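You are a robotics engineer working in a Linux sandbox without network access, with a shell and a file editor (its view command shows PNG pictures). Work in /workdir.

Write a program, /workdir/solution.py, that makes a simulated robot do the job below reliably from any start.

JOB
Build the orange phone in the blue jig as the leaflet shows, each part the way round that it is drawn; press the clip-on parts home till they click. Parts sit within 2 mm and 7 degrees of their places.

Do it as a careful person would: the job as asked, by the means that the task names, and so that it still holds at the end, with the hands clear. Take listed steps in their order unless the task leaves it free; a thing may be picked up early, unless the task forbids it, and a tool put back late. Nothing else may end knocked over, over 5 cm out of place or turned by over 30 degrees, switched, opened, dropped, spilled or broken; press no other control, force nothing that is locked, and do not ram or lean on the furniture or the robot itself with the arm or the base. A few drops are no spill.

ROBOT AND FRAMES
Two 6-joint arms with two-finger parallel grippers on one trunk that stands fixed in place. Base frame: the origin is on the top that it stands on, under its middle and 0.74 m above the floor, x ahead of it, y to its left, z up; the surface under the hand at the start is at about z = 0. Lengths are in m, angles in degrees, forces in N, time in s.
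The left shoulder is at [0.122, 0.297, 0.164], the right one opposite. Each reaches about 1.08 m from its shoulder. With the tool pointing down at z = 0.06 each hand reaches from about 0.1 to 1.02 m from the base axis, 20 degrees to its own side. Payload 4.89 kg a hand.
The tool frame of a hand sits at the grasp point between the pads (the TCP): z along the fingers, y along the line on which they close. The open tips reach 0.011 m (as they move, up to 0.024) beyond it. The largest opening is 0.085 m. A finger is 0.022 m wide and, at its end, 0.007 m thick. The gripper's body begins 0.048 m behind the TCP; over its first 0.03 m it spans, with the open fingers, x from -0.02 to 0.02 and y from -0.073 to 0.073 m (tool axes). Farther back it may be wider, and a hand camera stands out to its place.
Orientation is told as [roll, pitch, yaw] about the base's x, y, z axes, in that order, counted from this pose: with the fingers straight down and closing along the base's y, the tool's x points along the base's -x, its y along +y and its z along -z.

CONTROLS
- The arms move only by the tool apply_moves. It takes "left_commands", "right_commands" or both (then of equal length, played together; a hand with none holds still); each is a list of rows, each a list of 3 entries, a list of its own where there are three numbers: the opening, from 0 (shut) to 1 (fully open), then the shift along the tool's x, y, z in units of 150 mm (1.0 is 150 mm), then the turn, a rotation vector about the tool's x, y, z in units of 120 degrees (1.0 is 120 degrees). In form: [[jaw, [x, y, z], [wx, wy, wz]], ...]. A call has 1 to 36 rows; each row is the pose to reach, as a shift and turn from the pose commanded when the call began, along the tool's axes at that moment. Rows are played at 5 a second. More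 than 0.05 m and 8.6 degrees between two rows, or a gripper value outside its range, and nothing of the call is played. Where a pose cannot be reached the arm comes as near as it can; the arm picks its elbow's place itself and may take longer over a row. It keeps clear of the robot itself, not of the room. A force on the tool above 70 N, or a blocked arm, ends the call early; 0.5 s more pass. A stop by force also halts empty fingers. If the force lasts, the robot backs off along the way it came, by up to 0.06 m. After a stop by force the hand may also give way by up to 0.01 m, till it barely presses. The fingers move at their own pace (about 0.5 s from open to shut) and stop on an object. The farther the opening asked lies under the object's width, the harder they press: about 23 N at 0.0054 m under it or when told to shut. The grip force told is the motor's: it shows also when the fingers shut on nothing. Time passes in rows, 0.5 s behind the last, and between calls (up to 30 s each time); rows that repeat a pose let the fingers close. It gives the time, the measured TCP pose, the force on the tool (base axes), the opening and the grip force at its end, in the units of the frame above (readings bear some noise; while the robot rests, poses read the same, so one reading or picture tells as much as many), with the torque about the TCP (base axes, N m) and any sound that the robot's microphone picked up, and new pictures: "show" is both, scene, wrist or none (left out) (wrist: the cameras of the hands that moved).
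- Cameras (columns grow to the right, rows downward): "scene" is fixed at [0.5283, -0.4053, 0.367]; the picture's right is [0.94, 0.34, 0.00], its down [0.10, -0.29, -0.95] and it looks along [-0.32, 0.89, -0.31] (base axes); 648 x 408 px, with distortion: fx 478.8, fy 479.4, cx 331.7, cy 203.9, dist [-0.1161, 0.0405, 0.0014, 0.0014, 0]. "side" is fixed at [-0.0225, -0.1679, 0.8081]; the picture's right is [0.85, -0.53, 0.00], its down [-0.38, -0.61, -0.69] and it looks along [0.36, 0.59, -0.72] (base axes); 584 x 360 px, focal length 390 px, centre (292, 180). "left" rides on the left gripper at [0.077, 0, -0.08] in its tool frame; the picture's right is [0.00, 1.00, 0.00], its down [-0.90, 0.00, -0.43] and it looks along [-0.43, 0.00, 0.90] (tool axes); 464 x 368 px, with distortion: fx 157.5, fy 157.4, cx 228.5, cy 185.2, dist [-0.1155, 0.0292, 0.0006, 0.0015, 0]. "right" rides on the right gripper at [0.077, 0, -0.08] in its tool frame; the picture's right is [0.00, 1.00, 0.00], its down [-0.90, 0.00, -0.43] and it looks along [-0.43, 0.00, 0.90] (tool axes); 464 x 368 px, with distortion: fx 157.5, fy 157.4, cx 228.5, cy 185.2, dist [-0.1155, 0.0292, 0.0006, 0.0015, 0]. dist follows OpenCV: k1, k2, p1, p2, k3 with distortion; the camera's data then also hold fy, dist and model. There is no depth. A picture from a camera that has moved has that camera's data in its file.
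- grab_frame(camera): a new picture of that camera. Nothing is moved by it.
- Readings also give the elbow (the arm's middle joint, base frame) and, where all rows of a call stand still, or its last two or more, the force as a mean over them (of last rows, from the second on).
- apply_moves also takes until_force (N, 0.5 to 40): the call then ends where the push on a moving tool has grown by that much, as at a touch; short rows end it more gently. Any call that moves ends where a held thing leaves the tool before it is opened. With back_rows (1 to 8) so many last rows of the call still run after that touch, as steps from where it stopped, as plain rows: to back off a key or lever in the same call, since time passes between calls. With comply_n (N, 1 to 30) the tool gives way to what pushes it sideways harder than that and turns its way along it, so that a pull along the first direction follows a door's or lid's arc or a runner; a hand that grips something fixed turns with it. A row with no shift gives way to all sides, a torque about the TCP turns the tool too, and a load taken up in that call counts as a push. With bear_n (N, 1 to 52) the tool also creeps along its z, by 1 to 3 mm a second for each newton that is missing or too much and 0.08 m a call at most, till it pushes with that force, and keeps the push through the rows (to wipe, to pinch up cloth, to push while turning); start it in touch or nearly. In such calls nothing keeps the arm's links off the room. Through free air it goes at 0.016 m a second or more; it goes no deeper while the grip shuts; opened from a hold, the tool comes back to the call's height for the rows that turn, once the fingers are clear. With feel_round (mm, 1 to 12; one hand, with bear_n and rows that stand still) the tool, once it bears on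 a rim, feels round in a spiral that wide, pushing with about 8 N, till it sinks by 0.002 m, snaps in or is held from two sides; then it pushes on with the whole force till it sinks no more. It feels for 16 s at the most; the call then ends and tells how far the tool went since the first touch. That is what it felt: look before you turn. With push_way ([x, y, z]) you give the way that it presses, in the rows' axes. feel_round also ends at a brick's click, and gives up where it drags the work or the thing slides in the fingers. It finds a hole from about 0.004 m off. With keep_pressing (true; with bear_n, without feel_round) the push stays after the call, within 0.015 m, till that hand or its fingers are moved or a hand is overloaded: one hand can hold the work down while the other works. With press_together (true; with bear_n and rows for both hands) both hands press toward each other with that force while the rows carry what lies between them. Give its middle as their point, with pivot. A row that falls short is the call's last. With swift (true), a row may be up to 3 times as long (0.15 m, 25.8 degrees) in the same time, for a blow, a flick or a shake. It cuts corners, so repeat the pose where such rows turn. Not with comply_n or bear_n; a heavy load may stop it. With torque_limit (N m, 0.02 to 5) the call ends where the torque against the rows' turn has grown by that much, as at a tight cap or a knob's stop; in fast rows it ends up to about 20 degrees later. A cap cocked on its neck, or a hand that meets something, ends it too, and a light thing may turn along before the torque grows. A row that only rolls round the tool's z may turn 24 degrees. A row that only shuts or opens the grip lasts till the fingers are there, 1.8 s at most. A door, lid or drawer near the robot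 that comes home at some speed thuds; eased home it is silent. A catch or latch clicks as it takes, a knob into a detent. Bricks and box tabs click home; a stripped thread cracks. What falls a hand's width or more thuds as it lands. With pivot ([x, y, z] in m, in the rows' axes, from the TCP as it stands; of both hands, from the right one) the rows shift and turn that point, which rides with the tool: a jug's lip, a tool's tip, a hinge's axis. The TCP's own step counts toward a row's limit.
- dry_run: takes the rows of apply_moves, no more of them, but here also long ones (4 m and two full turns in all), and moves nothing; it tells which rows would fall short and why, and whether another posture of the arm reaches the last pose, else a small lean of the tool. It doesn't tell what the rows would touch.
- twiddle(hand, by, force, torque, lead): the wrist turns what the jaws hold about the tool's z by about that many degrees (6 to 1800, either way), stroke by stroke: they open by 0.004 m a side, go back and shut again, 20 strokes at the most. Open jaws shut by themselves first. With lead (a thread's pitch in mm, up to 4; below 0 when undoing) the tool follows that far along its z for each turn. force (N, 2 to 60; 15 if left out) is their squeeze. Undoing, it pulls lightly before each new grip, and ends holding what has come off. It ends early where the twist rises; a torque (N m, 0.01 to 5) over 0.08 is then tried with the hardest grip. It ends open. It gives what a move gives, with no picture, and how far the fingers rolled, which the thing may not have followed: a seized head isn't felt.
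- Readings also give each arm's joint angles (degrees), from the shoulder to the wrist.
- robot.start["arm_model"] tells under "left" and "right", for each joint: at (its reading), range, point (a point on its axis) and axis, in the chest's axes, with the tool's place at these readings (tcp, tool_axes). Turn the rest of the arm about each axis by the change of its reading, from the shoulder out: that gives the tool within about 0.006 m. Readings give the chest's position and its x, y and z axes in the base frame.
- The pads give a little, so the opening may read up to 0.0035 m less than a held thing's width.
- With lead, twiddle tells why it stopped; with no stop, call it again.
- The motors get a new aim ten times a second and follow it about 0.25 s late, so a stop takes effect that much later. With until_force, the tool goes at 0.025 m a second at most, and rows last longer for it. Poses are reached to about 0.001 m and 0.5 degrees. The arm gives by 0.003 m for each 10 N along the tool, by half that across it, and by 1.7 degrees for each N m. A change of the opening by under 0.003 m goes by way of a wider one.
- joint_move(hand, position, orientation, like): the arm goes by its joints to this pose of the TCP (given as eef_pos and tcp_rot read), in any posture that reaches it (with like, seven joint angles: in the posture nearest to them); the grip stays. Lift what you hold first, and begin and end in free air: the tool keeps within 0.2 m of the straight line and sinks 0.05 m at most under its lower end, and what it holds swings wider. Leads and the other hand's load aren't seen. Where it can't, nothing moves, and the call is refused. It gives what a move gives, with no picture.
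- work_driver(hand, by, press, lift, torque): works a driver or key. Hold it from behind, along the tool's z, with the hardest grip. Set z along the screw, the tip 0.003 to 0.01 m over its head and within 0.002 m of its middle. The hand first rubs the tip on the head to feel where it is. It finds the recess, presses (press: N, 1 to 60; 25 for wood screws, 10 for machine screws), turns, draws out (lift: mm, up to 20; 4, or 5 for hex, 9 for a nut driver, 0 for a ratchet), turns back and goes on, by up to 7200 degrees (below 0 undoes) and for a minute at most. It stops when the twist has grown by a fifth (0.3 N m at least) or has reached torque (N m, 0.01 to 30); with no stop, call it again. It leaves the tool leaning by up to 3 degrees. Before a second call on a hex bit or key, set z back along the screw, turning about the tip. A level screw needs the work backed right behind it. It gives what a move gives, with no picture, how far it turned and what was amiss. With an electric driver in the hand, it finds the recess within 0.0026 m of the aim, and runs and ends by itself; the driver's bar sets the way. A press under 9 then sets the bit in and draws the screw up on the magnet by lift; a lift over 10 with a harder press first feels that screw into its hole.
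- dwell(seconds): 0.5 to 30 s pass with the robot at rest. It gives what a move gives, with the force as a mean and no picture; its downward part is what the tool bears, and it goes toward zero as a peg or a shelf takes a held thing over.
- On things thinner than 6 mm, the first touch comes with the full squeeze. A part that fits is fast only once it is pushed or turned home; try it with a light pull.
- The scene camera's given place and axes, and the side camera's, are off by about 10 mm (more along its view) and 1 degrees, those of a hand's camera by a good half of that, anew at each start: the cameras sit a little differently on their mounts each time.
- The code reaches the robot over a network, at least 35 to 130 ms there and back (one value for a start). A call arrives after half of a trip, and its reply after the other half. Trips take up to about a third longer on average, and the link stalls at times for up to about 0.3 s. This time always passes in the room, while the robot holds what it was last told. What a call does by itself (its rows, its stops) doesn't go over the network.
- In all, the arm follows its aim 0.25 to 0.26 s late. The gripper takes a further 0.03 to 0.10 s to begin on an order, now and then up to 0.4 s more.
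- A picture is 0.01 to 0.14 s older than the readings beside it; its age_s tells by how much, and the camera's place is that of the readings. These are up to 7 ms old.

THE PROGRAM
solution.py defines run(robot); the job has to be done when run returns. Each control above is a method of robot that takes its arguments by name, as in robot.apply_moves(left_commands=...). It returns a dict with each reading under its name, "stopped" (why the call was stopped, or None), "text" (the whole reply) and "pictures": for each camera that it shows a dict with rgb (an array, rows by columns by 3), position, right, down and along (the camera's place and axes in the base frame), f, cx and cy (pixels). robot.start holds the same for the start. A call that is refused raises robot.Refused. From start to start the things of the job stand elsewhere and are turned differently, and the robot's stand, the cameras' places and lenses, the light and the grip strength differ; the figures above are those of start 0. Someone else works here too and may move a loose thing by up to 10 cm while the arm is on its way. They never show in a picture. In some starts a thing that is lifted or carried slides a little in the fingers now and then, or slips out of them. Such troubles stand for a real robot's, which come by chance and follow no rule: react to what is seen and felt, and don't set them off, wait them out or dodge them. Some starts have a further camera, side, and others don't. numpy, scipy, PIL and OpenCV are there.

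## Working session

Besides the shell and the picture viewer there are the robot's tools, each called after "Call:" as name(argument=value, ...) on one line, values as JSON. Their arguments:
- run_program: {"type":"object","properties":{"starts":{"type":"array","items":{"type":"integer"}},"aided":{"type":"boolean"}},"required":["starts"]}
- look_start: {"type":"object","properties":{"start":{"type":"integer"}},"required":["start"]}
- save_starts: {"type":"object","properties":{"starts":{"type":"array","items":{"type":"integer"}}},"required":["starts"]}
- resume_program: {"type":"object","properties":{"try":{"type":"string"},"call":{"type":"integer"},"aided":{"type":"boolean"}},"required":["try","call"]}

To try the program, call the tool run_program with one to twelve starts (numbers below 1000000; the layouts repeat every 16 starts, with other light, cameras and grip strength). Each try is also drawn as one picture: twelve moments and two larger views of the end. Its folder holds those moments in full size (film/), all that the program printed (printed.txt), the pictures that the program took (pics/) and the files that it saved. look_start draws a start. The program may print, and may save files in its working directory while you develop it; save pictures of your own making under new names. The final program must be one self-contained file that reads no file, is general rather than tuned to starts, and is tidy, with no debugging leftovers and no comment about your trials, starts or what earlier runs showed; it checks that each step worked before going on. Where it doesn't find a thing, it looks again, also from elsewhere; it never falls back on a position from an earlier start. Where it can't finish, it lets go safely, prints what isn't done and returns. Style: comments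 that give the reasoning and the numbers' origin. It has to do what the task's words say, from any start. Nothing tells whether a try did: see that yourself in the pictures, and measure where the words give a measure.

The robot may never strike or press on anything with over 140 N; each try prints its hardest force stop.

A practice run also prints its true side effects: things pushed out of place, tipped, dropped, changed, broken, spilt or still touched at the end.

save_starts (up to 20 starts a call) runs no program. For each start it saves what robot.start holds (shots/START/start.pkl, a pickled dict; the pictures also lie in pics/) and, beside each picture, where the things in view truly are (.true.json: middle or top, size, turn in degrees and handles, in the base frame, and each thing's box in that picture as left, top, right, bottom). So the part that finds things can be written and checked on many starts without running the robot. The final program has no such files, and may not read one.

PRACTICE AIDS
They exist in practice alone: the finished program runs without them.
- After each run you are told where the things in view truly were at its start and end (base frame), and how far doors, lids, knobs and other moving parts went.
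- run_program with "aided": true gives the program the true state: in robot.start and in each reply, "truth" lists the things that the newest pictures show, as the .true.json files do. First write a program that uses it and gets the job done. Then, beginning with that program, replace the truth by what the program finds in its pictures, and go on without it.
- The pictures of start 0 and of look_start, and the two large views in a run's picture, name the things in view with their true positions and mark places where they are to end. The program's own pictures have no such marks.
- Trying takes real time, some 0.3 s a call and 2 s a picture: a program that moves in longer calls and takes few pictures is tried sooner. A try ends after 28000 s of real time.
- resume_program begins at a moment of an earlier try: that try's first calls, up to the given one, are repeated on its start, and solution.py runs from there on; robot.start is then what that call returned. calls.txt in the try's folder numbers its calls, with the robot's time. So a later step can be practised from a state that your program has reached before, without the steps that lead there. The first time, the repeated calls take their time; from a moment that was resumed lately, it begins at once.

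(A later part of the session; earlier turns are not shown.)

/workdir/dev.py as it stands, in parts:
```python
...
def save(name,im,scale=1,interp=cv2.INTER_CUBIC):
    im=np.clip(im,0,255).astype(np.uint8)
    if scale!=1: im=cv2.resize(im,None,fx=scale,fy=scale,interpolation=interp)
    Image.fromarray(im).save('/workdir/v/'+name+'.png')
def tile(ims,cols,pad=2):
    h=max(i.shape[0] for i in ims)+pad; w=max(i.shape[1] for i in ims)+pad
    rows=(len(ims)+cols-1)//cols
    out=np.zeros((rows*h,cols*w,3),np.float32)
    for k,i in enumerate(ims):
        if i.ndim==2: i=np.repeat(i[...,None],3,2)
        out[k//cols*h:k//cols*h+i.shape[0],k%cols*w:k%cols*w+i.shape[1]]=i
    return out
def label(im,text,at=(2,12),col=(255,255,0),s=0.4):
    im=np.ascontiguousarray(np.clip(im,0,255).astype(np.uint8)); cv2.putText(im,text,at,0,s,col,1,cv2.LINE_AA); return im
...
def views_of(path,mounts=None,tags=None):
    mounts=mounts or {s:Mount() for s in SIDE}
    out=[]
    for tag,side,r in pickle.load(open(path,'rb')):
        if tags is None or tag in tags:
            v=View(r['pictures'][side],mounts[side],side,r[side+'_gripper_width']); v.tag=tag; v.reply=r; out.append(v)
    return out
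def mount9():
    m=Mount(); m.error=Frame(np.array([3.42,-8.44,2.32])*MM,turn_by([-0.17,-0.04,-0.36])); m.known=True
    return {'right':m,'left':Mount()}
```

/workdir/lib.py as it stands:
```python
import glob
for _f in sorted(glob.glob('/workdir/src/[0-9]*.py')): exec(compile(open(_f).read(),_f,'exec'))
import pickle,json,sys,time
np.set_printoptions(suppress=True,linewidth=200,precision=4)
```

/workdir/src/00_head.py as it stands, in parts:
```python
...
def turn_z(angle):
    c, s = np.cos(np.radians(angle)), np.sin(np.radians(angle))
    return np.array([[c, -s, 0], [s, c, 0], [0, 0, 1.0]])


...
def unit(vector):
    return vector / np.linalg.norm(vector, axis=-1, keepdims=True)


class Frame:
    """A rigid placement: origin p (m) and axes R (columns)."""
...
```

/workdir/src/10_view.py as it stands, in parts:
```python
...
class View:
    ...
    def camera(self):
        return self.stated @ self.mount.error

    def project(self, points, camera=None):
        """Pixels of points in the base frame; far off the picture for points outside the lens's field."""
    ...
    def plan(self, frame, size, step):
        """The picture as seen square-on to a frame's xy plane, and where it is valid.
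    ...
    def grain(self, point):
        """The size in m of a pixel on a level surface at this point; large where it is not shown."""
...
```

Call:
run_program(starts=[9])

```text
start 9: the program ran to its end; ended at 382 s after 296 calls; force stops 0; side effects: none; picture: runs/012_start9/film.png
truly, at the start (base frame, m): phone frame middle [0.18, 0.311, 0.017], turned -87.0 degrees; earpiece middle [0.335, -0.345, 0.016], turned -91.0 degrees; selfie camera middle [0.459, -0.344, 0.016], turned -91.0 degrees; headphone jack middle [0.273, -0.345, 0.016], turned -90.0 degrees; loudspeaker middle [0.273, -0.283, 0.016], turned -86.0 degrees; vibration motor middle [0.397, -0.282, 0.015], turned -88.0 degrees; green main board middle [0.185, 0.184, 0.015], turned -86.0 degrees; blue port board middle [0.282, 0.143, 0.015], turned -92.0 degrees; teal battery middle [0.273, 0.353, 0.016], turned -84.0 degrees; fingerprint reader middle [0.397, -0.344, 0.015], turned -92.0 degrees; main camera middle [0.272, -0.221, 0.016], turned -91.0 degrees; wide camera middle [0.458, -0.22, 0.016], turned -88.0 degrees; square shield middle [0.334, -0.221, 0.015], turned -92.0 degrees; copper shield middle [0.459, -0.282, 0.015], turned -93.0 degrees; card reader middle [0.147, -0.117, 0.002], turned 81.0 degrees; orange link strip middle [0.376, 0.172, 0.013], turned -85.0 degrees
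truly, at the end (base frame, m): phone frame middle [0.18, 0.311, 0.017], turned -87.0 degrees; earpiece middle [0.335, -0.345, 0.016], turned -91.0 degrees; selfie camera middle [0.459, -0.344, 0.016], turned -91.0 degrees; headphone jack middle [0.273, -0.345, 0.016], turned -90.0 degrees; loudspeaker middle [0.273, -0.283, 0.016], turned -86.0 degrees; vibration motor middle [0.397, -0.282, 0.015], turned -88.0 degrees; green main board middle [0.185, 0.184, 0.015], turned -86.0 degrees; blue port board middle [0.282, 0.143, 0.015], turned -92.0 degrees; teal battery middle [0.273, 0.353, 0.016], turned -84.0 degrees; fingerprint reader middle [0.397, -0.344, 0.015], turned -92.0 degrees; main camera middle [0.272, -0.221, 0.016], turned -91.0 degrees; wide camera middle [0.458, -0.22, 0.016], turned -88.0 degrees; square shield middle [0.334, -0.221, 0.015], turned -92.0 degrees; copper shield middle [0.459, -0.282, 0.015], turned -93.0 degrees; card reader middle [0.147, -0.117, 0.002], turned 81.0 degrees; orange link strip middle [0.376, 0.172, 0.013], turned -85.0 degrees
0.0, 98.4, 176.7, 82.4, -10.0] 0.06605911718297788 0.033493957572461666
frameB 0 the left arm cannot make way for the other [] [67.3, 40.9, 0.0, 98.4, 176.7, 82.4, -10.0] 0.06605911718297788 0.033493957572461666
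frameB 80 the left arm cannot make way for the other [] [60.0, 51.6, 0.0, 64.6, 112.6, 52.3, -96.1] 0.06974265755061616 0.0596166785748585
frameM 80 the left arm cannot make way for the other [] [60.0, 51.6, 0.0, 64.6, 112.6, 52.3, -96.1] 0.06974265755061616 0.059701495260071985
frameA 80 the right arm fell short of [0.109 0.298 0.058] ["right hand out of reach, approached as far as the arm can: row 4 (row 4: the arm would meet the robot's body; short by 0.016 m and 1.0 degrees)", "right joints allow a turn about the tool's z of: [90.0, 0.0]"] [61.8, 42.6, 0.0, 81.3, 118.9, 52.0, -97.8] 0.08440919456887891 0.026174530578313496
board 80 the right arm fell short of [0.113 0.216 0.056] ["right hand out of reach, approached as far as the arm can: row 1 (row 1: the arm would meet the robot's body; short by 0.01 m and 0.0 degrees)", "right joints allow a turn about the tool's z of: [90.0, 0.0]"] [61.8, 42.7, 0.0, 81.1, 118.7, 52.1, -97.8] 0.08435366888552154 0.026266641950045563
earpiece -80 the right arm fell short of [ 0.333 -0.331  0.109] ["right hand out of reach, approached as far as the arm can: row 9 (row 9: the arm would meet the robot's body; short by 0.003 m and 7.0 degrees)", "right joints allow a turn about the tool's z of: [240.0, -100.0]"] [-25.3, -47.1, 0.0, 158.4, 120.9, 65.2, -68.9] 0.030559048505506094 0.33256408668534165
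finger -80 the right arm fell short of [ 0.425 -0.42   0.11 ] ["right hand out of reach, approached as far as the arm can: row 9 (row 9: the arm would meet the robot's body; short by 0.01 m and 7.0 degrees)", "right joints allow a turn about the tool's z of: [190.0, -150.0]"] [-19.3, -44.5, 0.0, 158.6, 143.6, 79.6, -18.1] 0.026432017494886446 0.3593085242369809
frameB 150 the left arm cannot make way for the other [] [63.6, 65.0, 0.0, 30.4, 59.1, 78.3, -164.7] 0.058556730983845444 0.0617520195842195
frameB 30 the left arm cannot make way for the other [] [65.7, 54.3, 0.0, 58.1, 124.4, 81.0, -38.0] 0.040634454611523006 0.05895668685411301
frameM 30 the left arm cannot make way for the other [] [65.7, 54.3, 0.0, 58.2, 124.4, 81.0, -38.0] 0.040734454611522995 0.05906674990207572
frameA 30 the left arm cannot make way for the other [] [65.7, 54.3, 0.0, 58.2, 124.4, 81.0, -38.0] 0.040734454611522995 0.05906674990207572
131
```

```bash
cd /workdir
cat >> dev.py <<'EOF'
def ortho(V,F,size,st,n=6,steep=0.0,power=2):
    g=[]
    for v in V:
        d=unit(v.camera.p-F.p)@F.R[:,2]
        g.append(v.grain(F.p) if d>steep else 1)
    idx=np.argsort(g)[:n]
    acc=np.zeros((*size,3));W=np.zeros(size)
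    for i in idx:
        if g[i]>=1: continue
        im,ok=V[i].plan(F,size,st); w=ok/(g[i]*1e3)**power
        acc+=im*w[...,None];W+=w
    return acc/(W[...,None]+1e-9)
def crop(v,p,r=0.015,out=200):
    c=v.project(np.array(p)); d=np.linalg.norm(np.array(p)-v.camera.p)
    half=max(np.abs(v.project(np.array(p)+r*v.camera.R[:,:2].T)-c).max(),6)
    s=out/2/half
    M=np.array([[s,0,out/2-s*c[0]],[0,s,out/2-s*c[1]]])
    return cv2.warpAffine(v.image,M,(out,out),flags=cv2.INTER_CUBIC)
P9={'jack':(0.273,-0.345,.018),'earpiece':(0.335,-0.345,.018),'finger':(0.397,-0.344,.017),'selfie':(0.459,-0.344,.018),
       'copper':(0.459,-0.282,.017),'motor':(0.397,-0.282,.018),'camcover':(0.335,-0.283,.018),'speaker':(0.273,-0.283,.018),
       'maincam':(0.272,-0.221,.018),'square':(0.334,-0.221,.017),'pedestal':(0.397,-0.221,.013),'wide':(0.458,-0.22,.018),
       'card':(0.147,-0.117,.004),'port':(0.282,0.143,.016)}
EOF
python - <<'EOF'
from dev import *
V=views_of('runs/012_start9/log.pkl',mount9())
ims=[]
for n,p in list(P9.items())[:7]:
    g=[v.grain(p) for v in V]; idx=np.argsort(g)[:7]
    ims+=[label(crop(V[i],p,0.013+0.006*(n=='camcover'),220)*1.3,'%s %.2f'%(n,g[i]*1e3)) for i in idx]
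save('a',tile(ims,7))
ims=[]
for n,p in list(P9.items())[7:]:
    g=[v.grain(p) for v in V]; idx=np.argsort(g)[:7]
    ims+=[label(crop(V[i],p,0.015,220)*1.3,'%s %.2f'%(n,g[i]*1e3)) for i in idx]
save('b',tile(ims,7))
EOF
```

```text
(no output)
```

View /workdir/v/a.png

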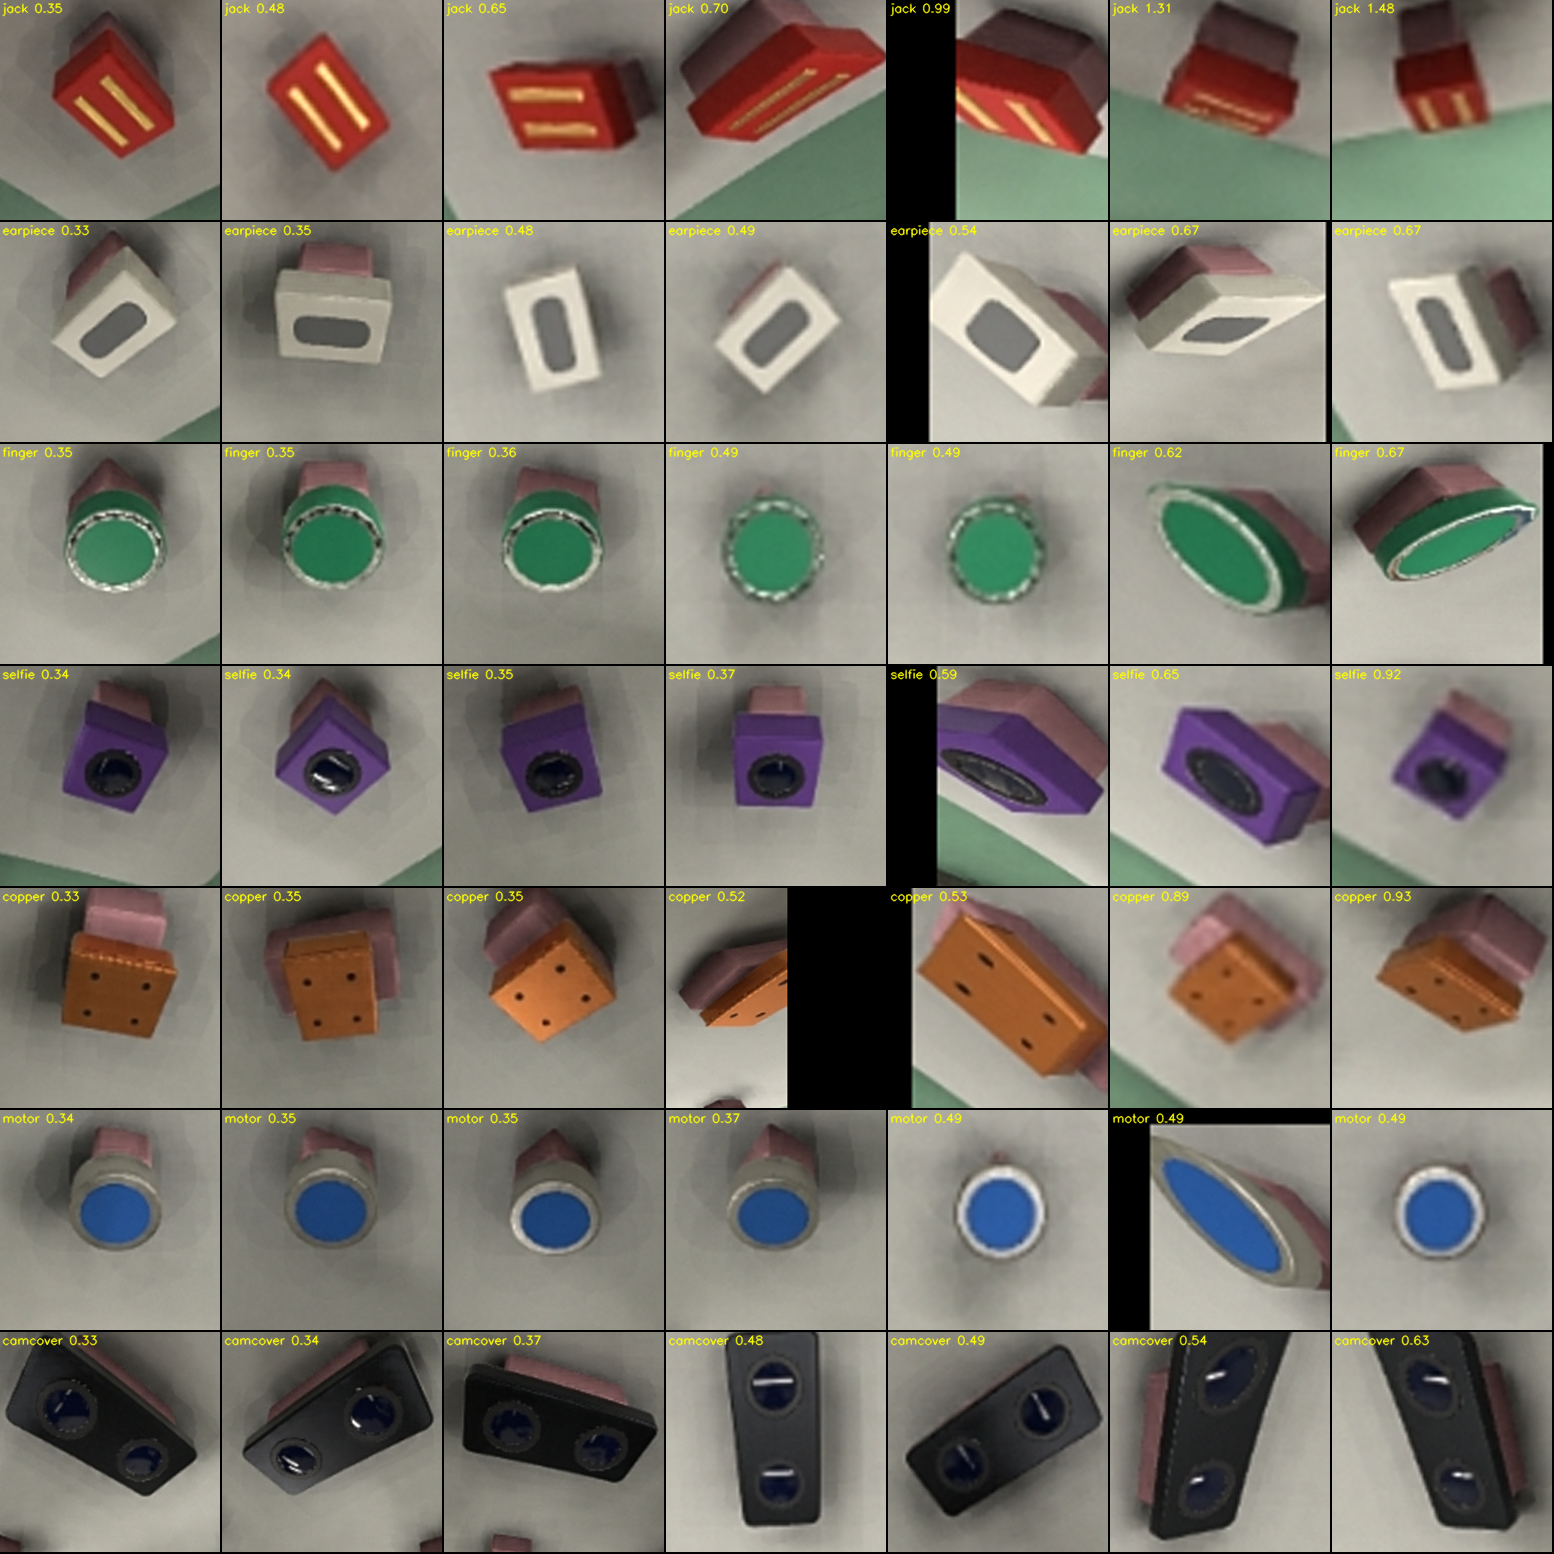

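View /workdir/v/b.png

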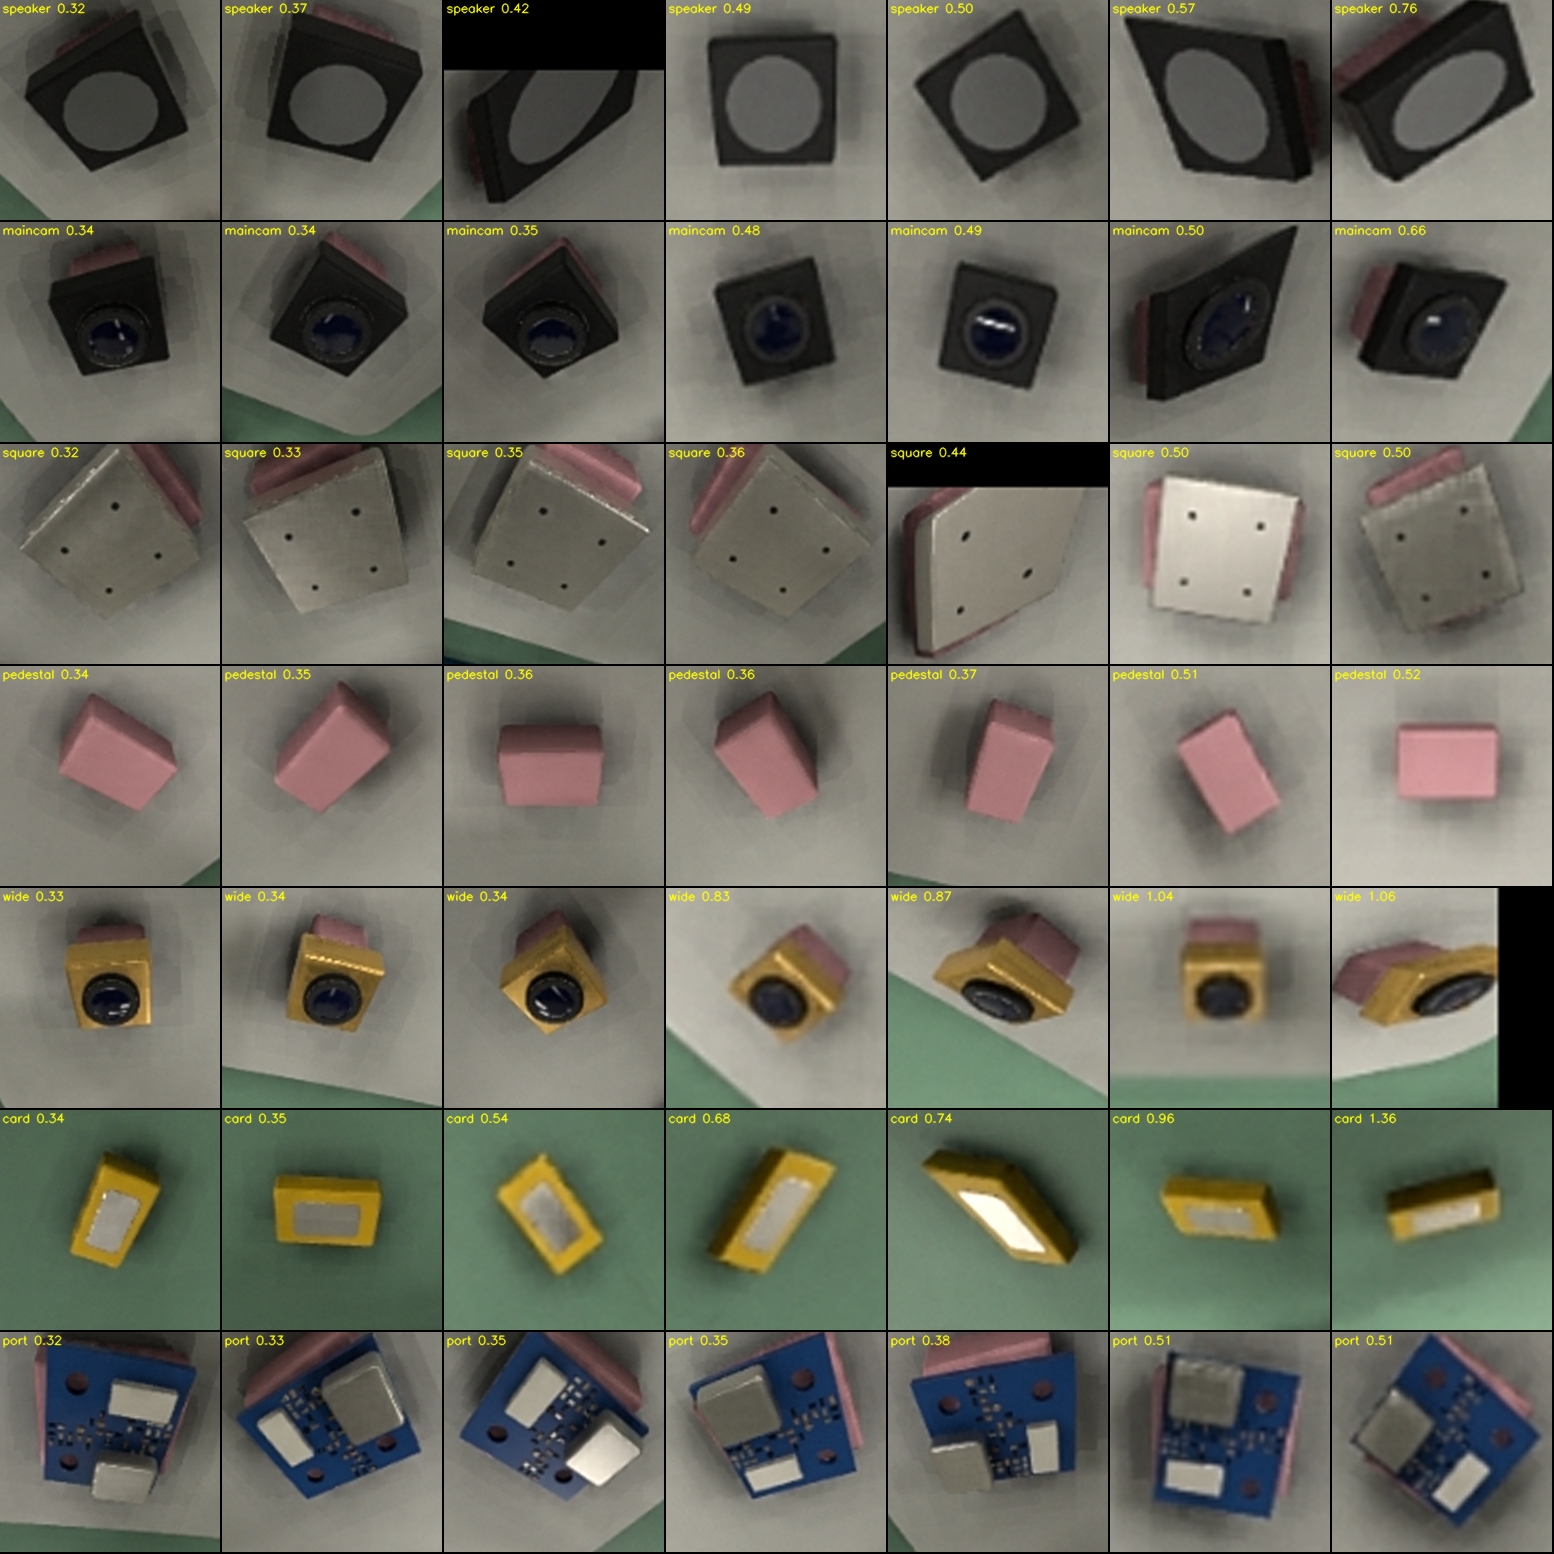

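```bash
cd /workdir && python - <<'EOF'
from dev import *
V=views_of('runs/012_start9/log.pkl',mount9())
ims=[]
for n,p,r in (('large',(0.217,-0.108,.011),0.04),('small',(0.117,-0.069,.011),0.036),('strip',(0.376,0.172,.014),0.04),('board',(0.185,0.184,.014),0.036)):
    g=[v.grain(p) for v in V]; idx=np.argsort(g)[[0,2,4,6]]
    ims+=[label(crop(V[i],p,r,380)*1.4,'%s %.2f'%(n,g[i]*1e3)) for i in idx]
save('a',tile(ims,4))
EOF
```

```text
(no output)
```

View /workdir/v/a.png

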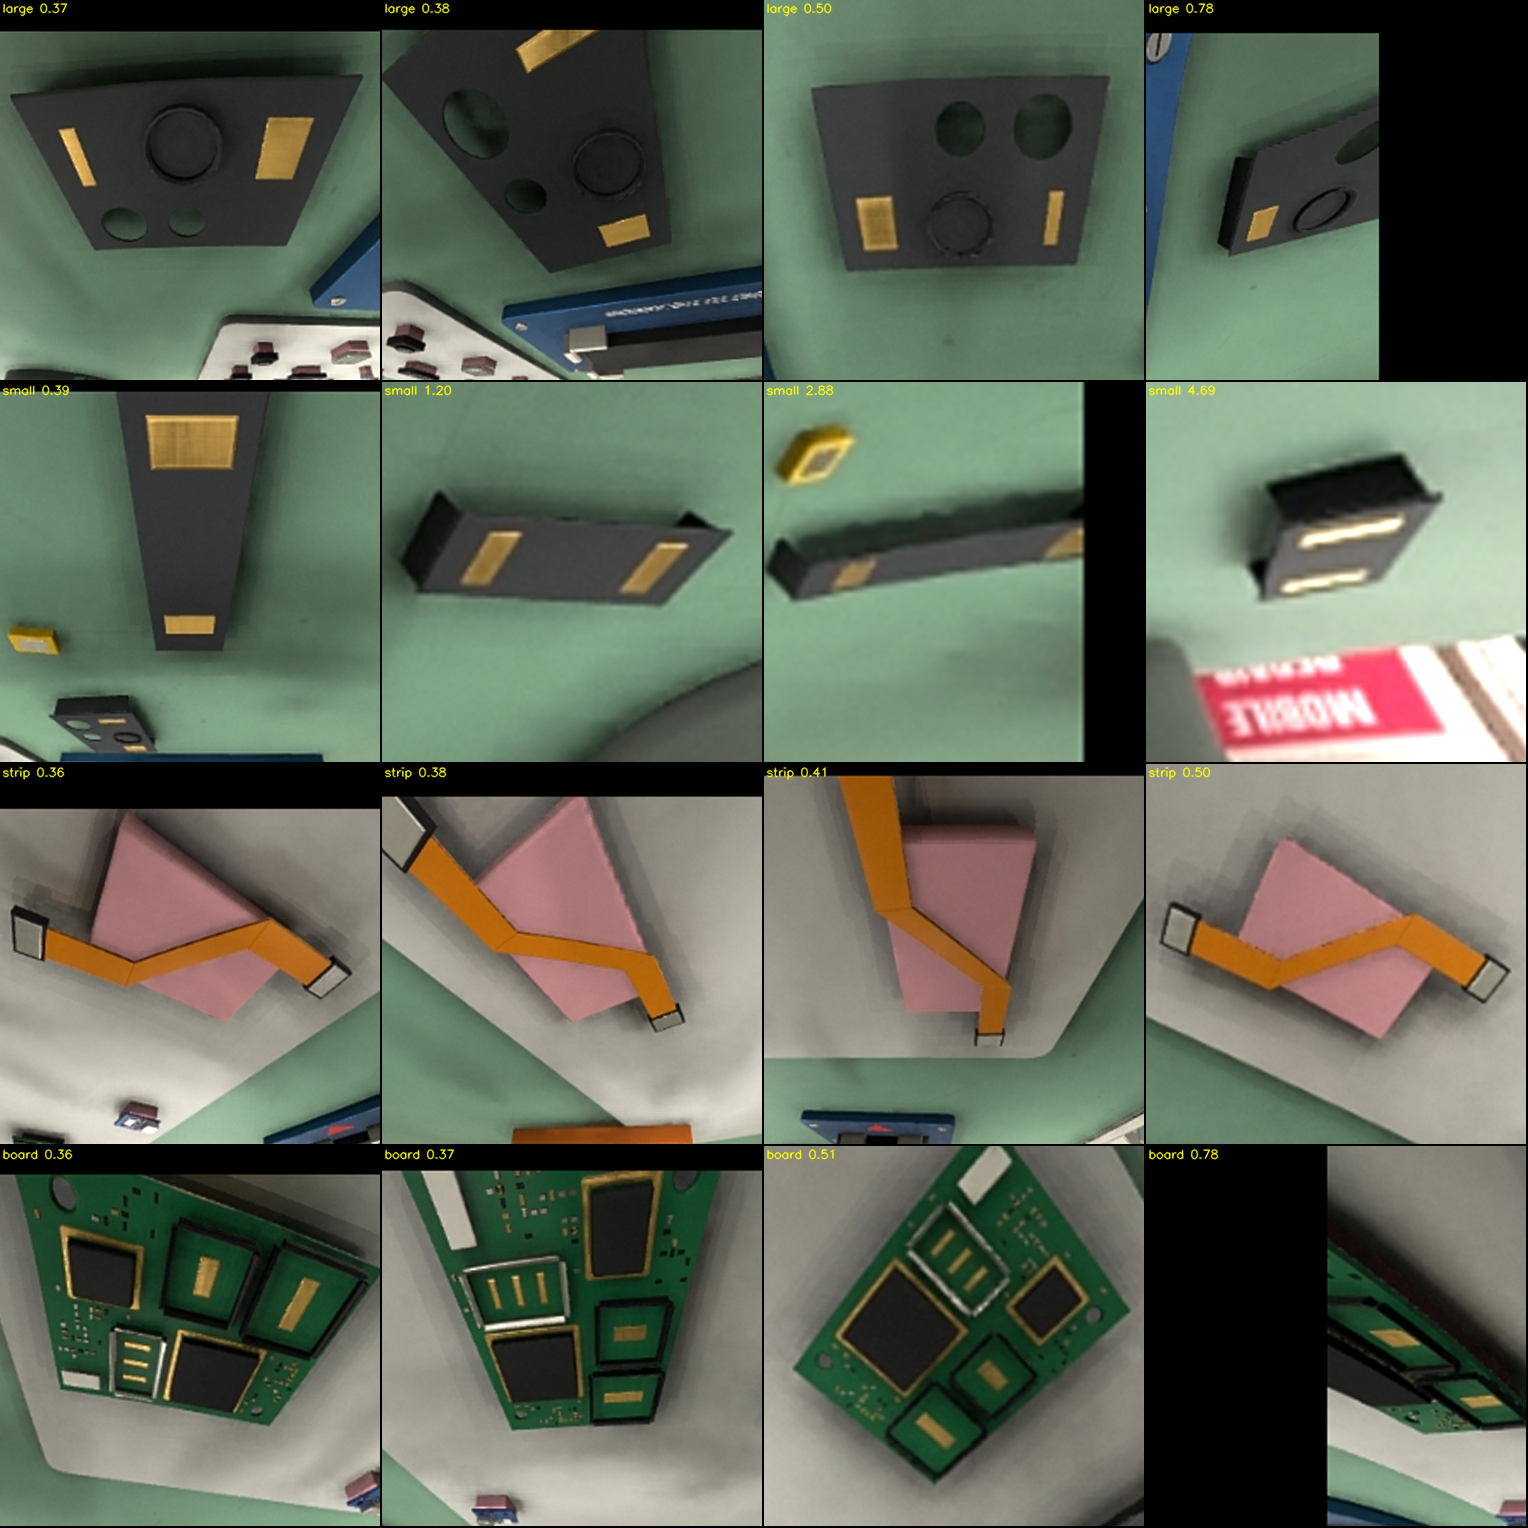

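```bash
cd /workdir && python - <<'EOF'
from dev import *
V=views_of('runs/012_start9/log.pkl',mount9())
ims=[]
for n,p,r in (('frameA',(0.182,0.265,.018),0.036),('frameB',(0.178,0.355,.018),0.036),('cover',(0.47,0.335,.015),0.05),('jig',(0.33,-0.005,.015),0.045)):
    g=[v.grain(p) for v in V]; idx=np.argsort(g)[[0,1,2,4]]
    ims+=[label(crop(V[i],p,r,380)*(2 if n[0]=='f' else 1.3),'%s %.2f'%(n,g[i]*1e3)) for i in idx]
save('a',tile(ims,4))
EOF
```

```text
(no output)
```

View /workdir/v/a.png

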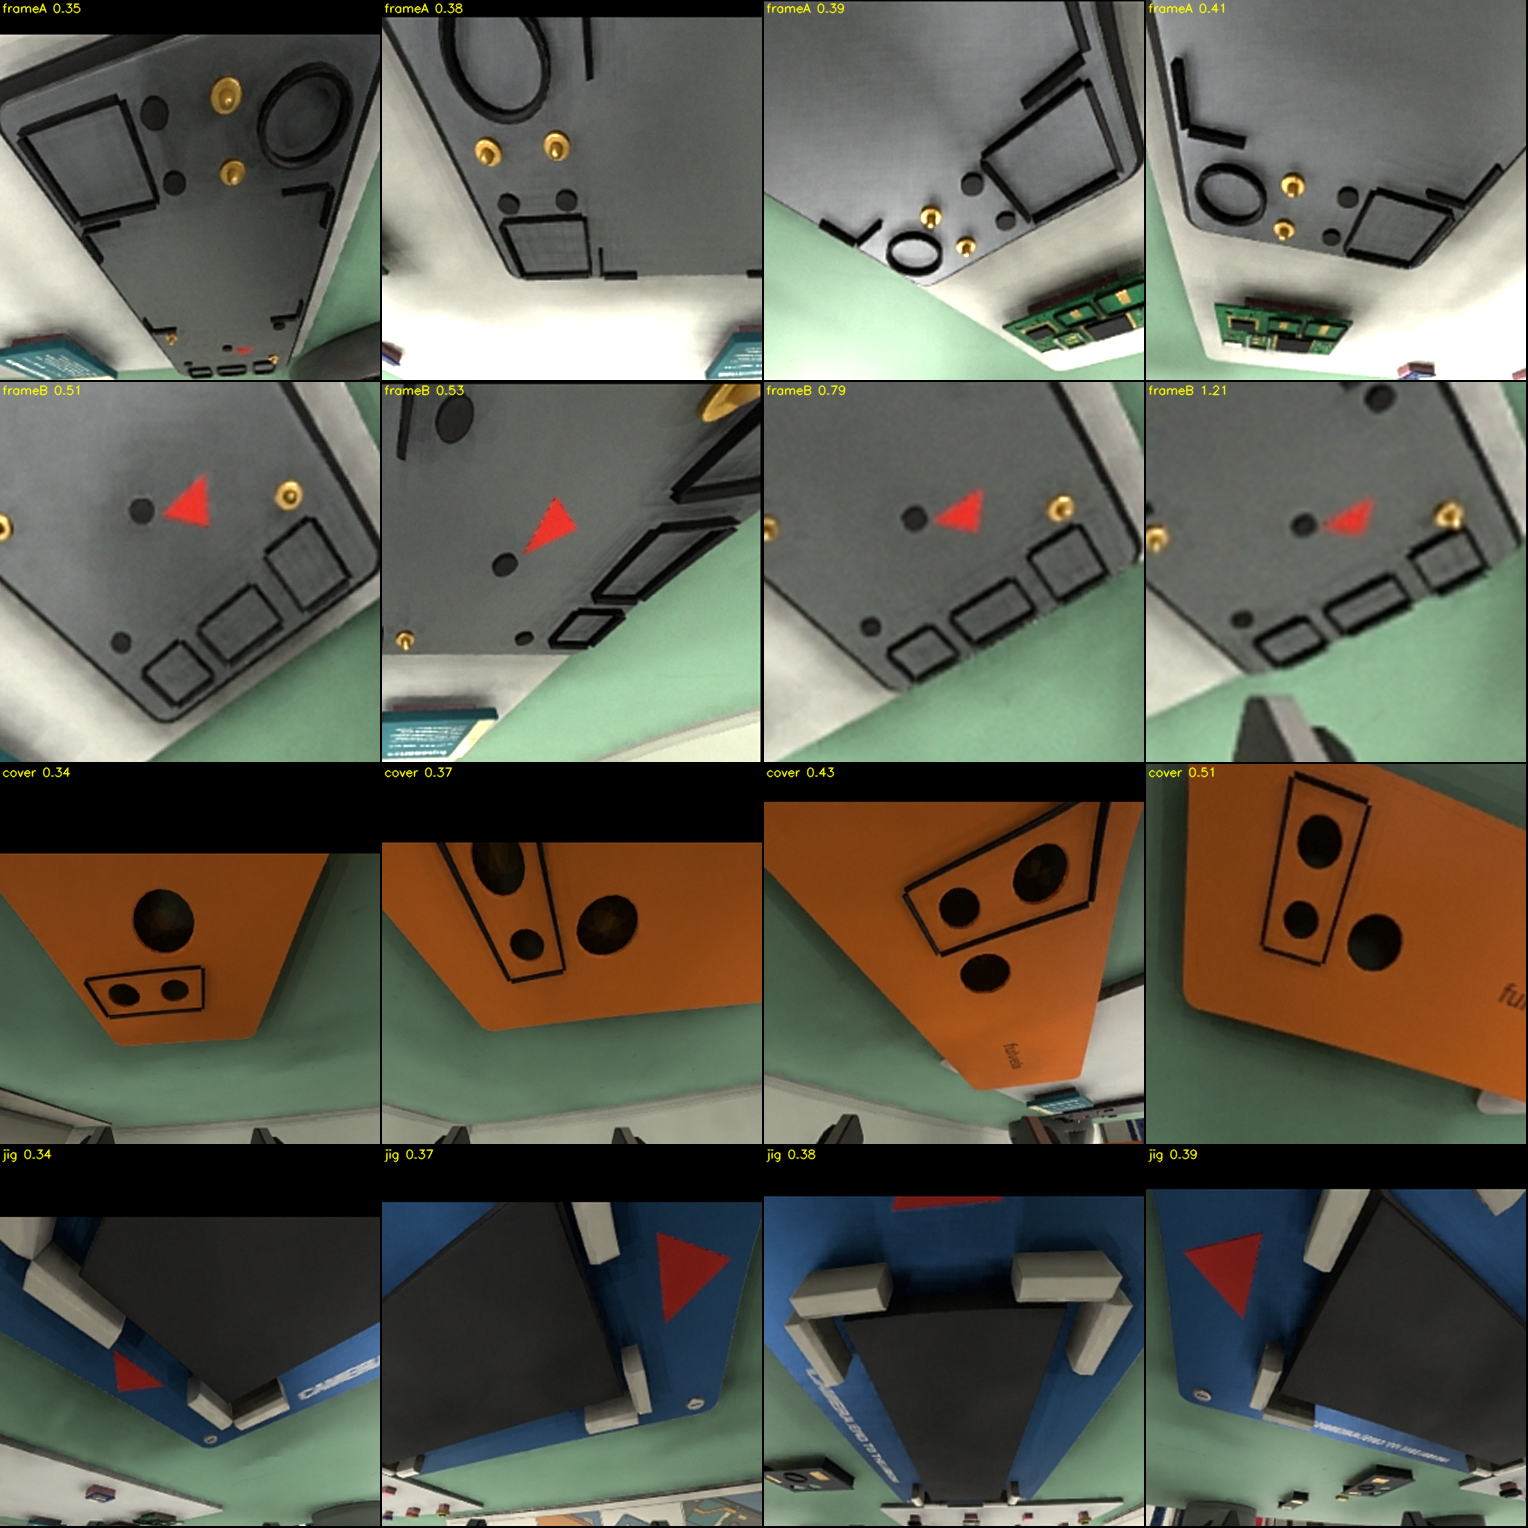

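```bash
cd /workdir && cat >> dev.py <<'EOF'
def gridded(im,st,every=5,gain=1):
    """im rows along x, cols along y -> shown with x to the right, y up"""
    im=np.clip(im.transpose(1,0,2)[::-1]*gain,0,255).astype(np.uint8).copy(); H,W=im.shape[:2]
    px=lambda x:(W-1)/2+x*MM/st; py=lambda y:(H-1)/2-y*MM/st
    for x in range(-120,121,every):
        for y in range(-120,121,every):
            c=(int(round(px(x))),int(round(py(y))))
            if 0<=c[0]<W and 0<=c[1]<H: cv2.circle(im,c,1,(0,255,255) if x%10==0 and y%10==0 else (255,255,255),-1 )
        if x%10==0: im=label(im,str(x),(int(px(x))-8,H-3),s=0.35); im=label(im,str(x),(1,int(py(x))+4),s=0.35)
    return im
def sweep(V,F,size,st,zs,n=8):
    g=[v.grain(F.p) if unit(v.camera.p-F.p)[2]>0.6 else 1 for v in V]; idx=[i for i in np.argsort(g)[:n] if g[i]<1.0e-3]
    out=[]
    for z in zs:
        ims=[];oks=[]
        for i in idx:
            im,ok=V[i].plan(Frame([*F.p[:2],z],F.R),size,st); im=np.log(im+10); im=cv2.GaussianBlur(im,(0,0),0.3e-3/st)-cv2.GaussianBlur(im,(0,0),1e-3/st); ims.append(im*ok[...,None])
        out.append((np.sum(ims,0)**2).sum()/(np.array(ims)**2).sum()/len(idx))
    return zs[np.argmax(out)],max(out),len(idx)
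EOF
python - <<'EOF'
from dev import *
V=views_of('runs/012_start9/log.pkl',mount9())
zs=np.arange(0.004,0.024,0.00025)
for n,p,yaw,size in (('frame',(0.18,0.311,.017),-87,(120,50)),('board',(0.185,0.184,.014),-86,(36,50)),('battery',(0.273,0.353,.018),-84,(44,46)),('strip',(0.376,0.172,.014),-85,(70,30)),('large',(0.217,-0.108,.01),95,(36,54)),('port',(0.282,0.143,.014),-92,(20,18)),('jig',(0.33,-0.066,.01),-90,(200,112))):
    print(n,sweep(V,Frame(p,turn_z(yaw)),(size[0]*4,size[1]*4),0.00025,zs))
for n,p in P9.items(): print(n,sweep(V,Frame(p),(44,44),0.00025,np.arange(0.002,0.022,0.0001)))
st=0.0001
save('a',gridded(ortho(V,Frame((0.18,0.311,.017),turn_z(-87)),(1500,720),st,n=10,steep=0.6,power=6),st,gain=2))
EOF
```

```text
frame (np.float64(0.01700000000000001), np.float32(0.49386898), 7)
board (np.float64(0.01475000000000001), np.float32(0.5822461), 6)
battery (np.float64(0.018500000000000013), np.float32(0.9112577), 7)
strip (np.float64(0.013500000000000009), np.float32(0.5602844), 8)
large (np.float64(0.008750000000000004), np.float32(0.5684878), 7)
port (np.float64(0.01475000000000001), np.float32(0.57474965), 7)
jig (np.float64(0.008000000000000004), np.float32(0.2308808), 8)
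jack (np.float64(0.017999999999999974), np.float32(0.8805304), 3)
earpiece (np.float64(0.01789999999999997), np.float32(0.862549), 7)
finger (np.float64(0.016999999999999973), np.float32(0.58709425), 8)
selfie (np.float64(0.018499999999999975), np.float32(0.45214665), 6)
copper (np.float64(0.016899999999999974), np.float32(0.42686424), 5)
motor (np.float64(0.017299999999999975), np.float32(0.652347), 8)
camcover (np.float64(0.017299999999999975), np.float32(0.2884323), 8)
speaker (np.float64(0.017999999999999974), np.float32(0.8814365), 8)
maincam (np.float64(0.01909999999999997), np.float32(0.28584224), 8)
square (np.float64(0.016799999999999975), np.float32(0.6767982), 8)
pedestal (np.float64(0.012099999999999982), np.float32(0.58699214), 8)
wide (np.float64(0.01829999999999997), np.float32(0.6350658), 4)
card (np.float64(0.003299999999999998), np.float32(0.78415847), 4)
port (np.float64(0.01459999999999998), np.float32(0.57979316), 7)
```

View /workdir/v/a.png

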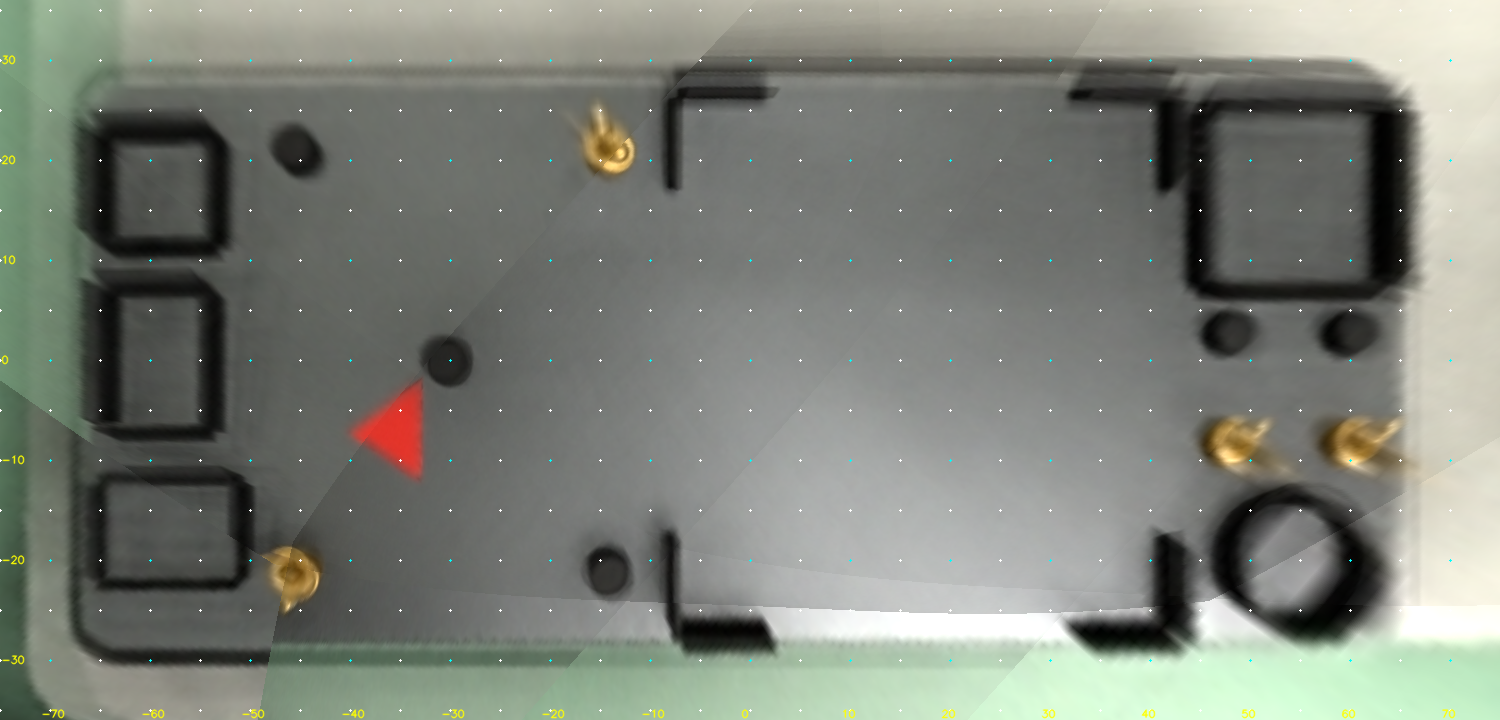

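```bash
cd /workdir && python - <<'EOF'
from dev import *
V=views_of('runs/012_start9/log.pkl',mount9())
st=0.00008
def o(p,yaw,size,gain=1.5,n=3,st=st): return gridded(ortho(V,Frame(p,turn_z(yaw)),(int(size[0]*MM/st),int(size[1]*MM/st)),st,n=n,steep=0.93),st,gain=gain)
a=o((0.185,0.184,.0147),-86,(46,60)); b=o((0.217,-0.108,.0088),95,(46,64),2); c=o((0.282,0.143,.0147),-92,(26,24))
d=o((0.376,0.172,.0137),-85,(76,36)); e=o((0.335,-0.283,.017),-90,(22,40),2.5); f=o((0.273,0.353,.0185),-84,(56,60),st=0.00012)
top=np.hstack([np.pad(i,((0,800-i.shape[0]),(0,2),(0,0))) for i in (a,b,c)])
bot=np.hstack([np.pad(i,((0,500-i.shape[0]),(0,2),(0,0))) for i in (d,e,f)])
save('a',tile([top,bot],1)[:1305])
EOF
```

```text
(no output)
```

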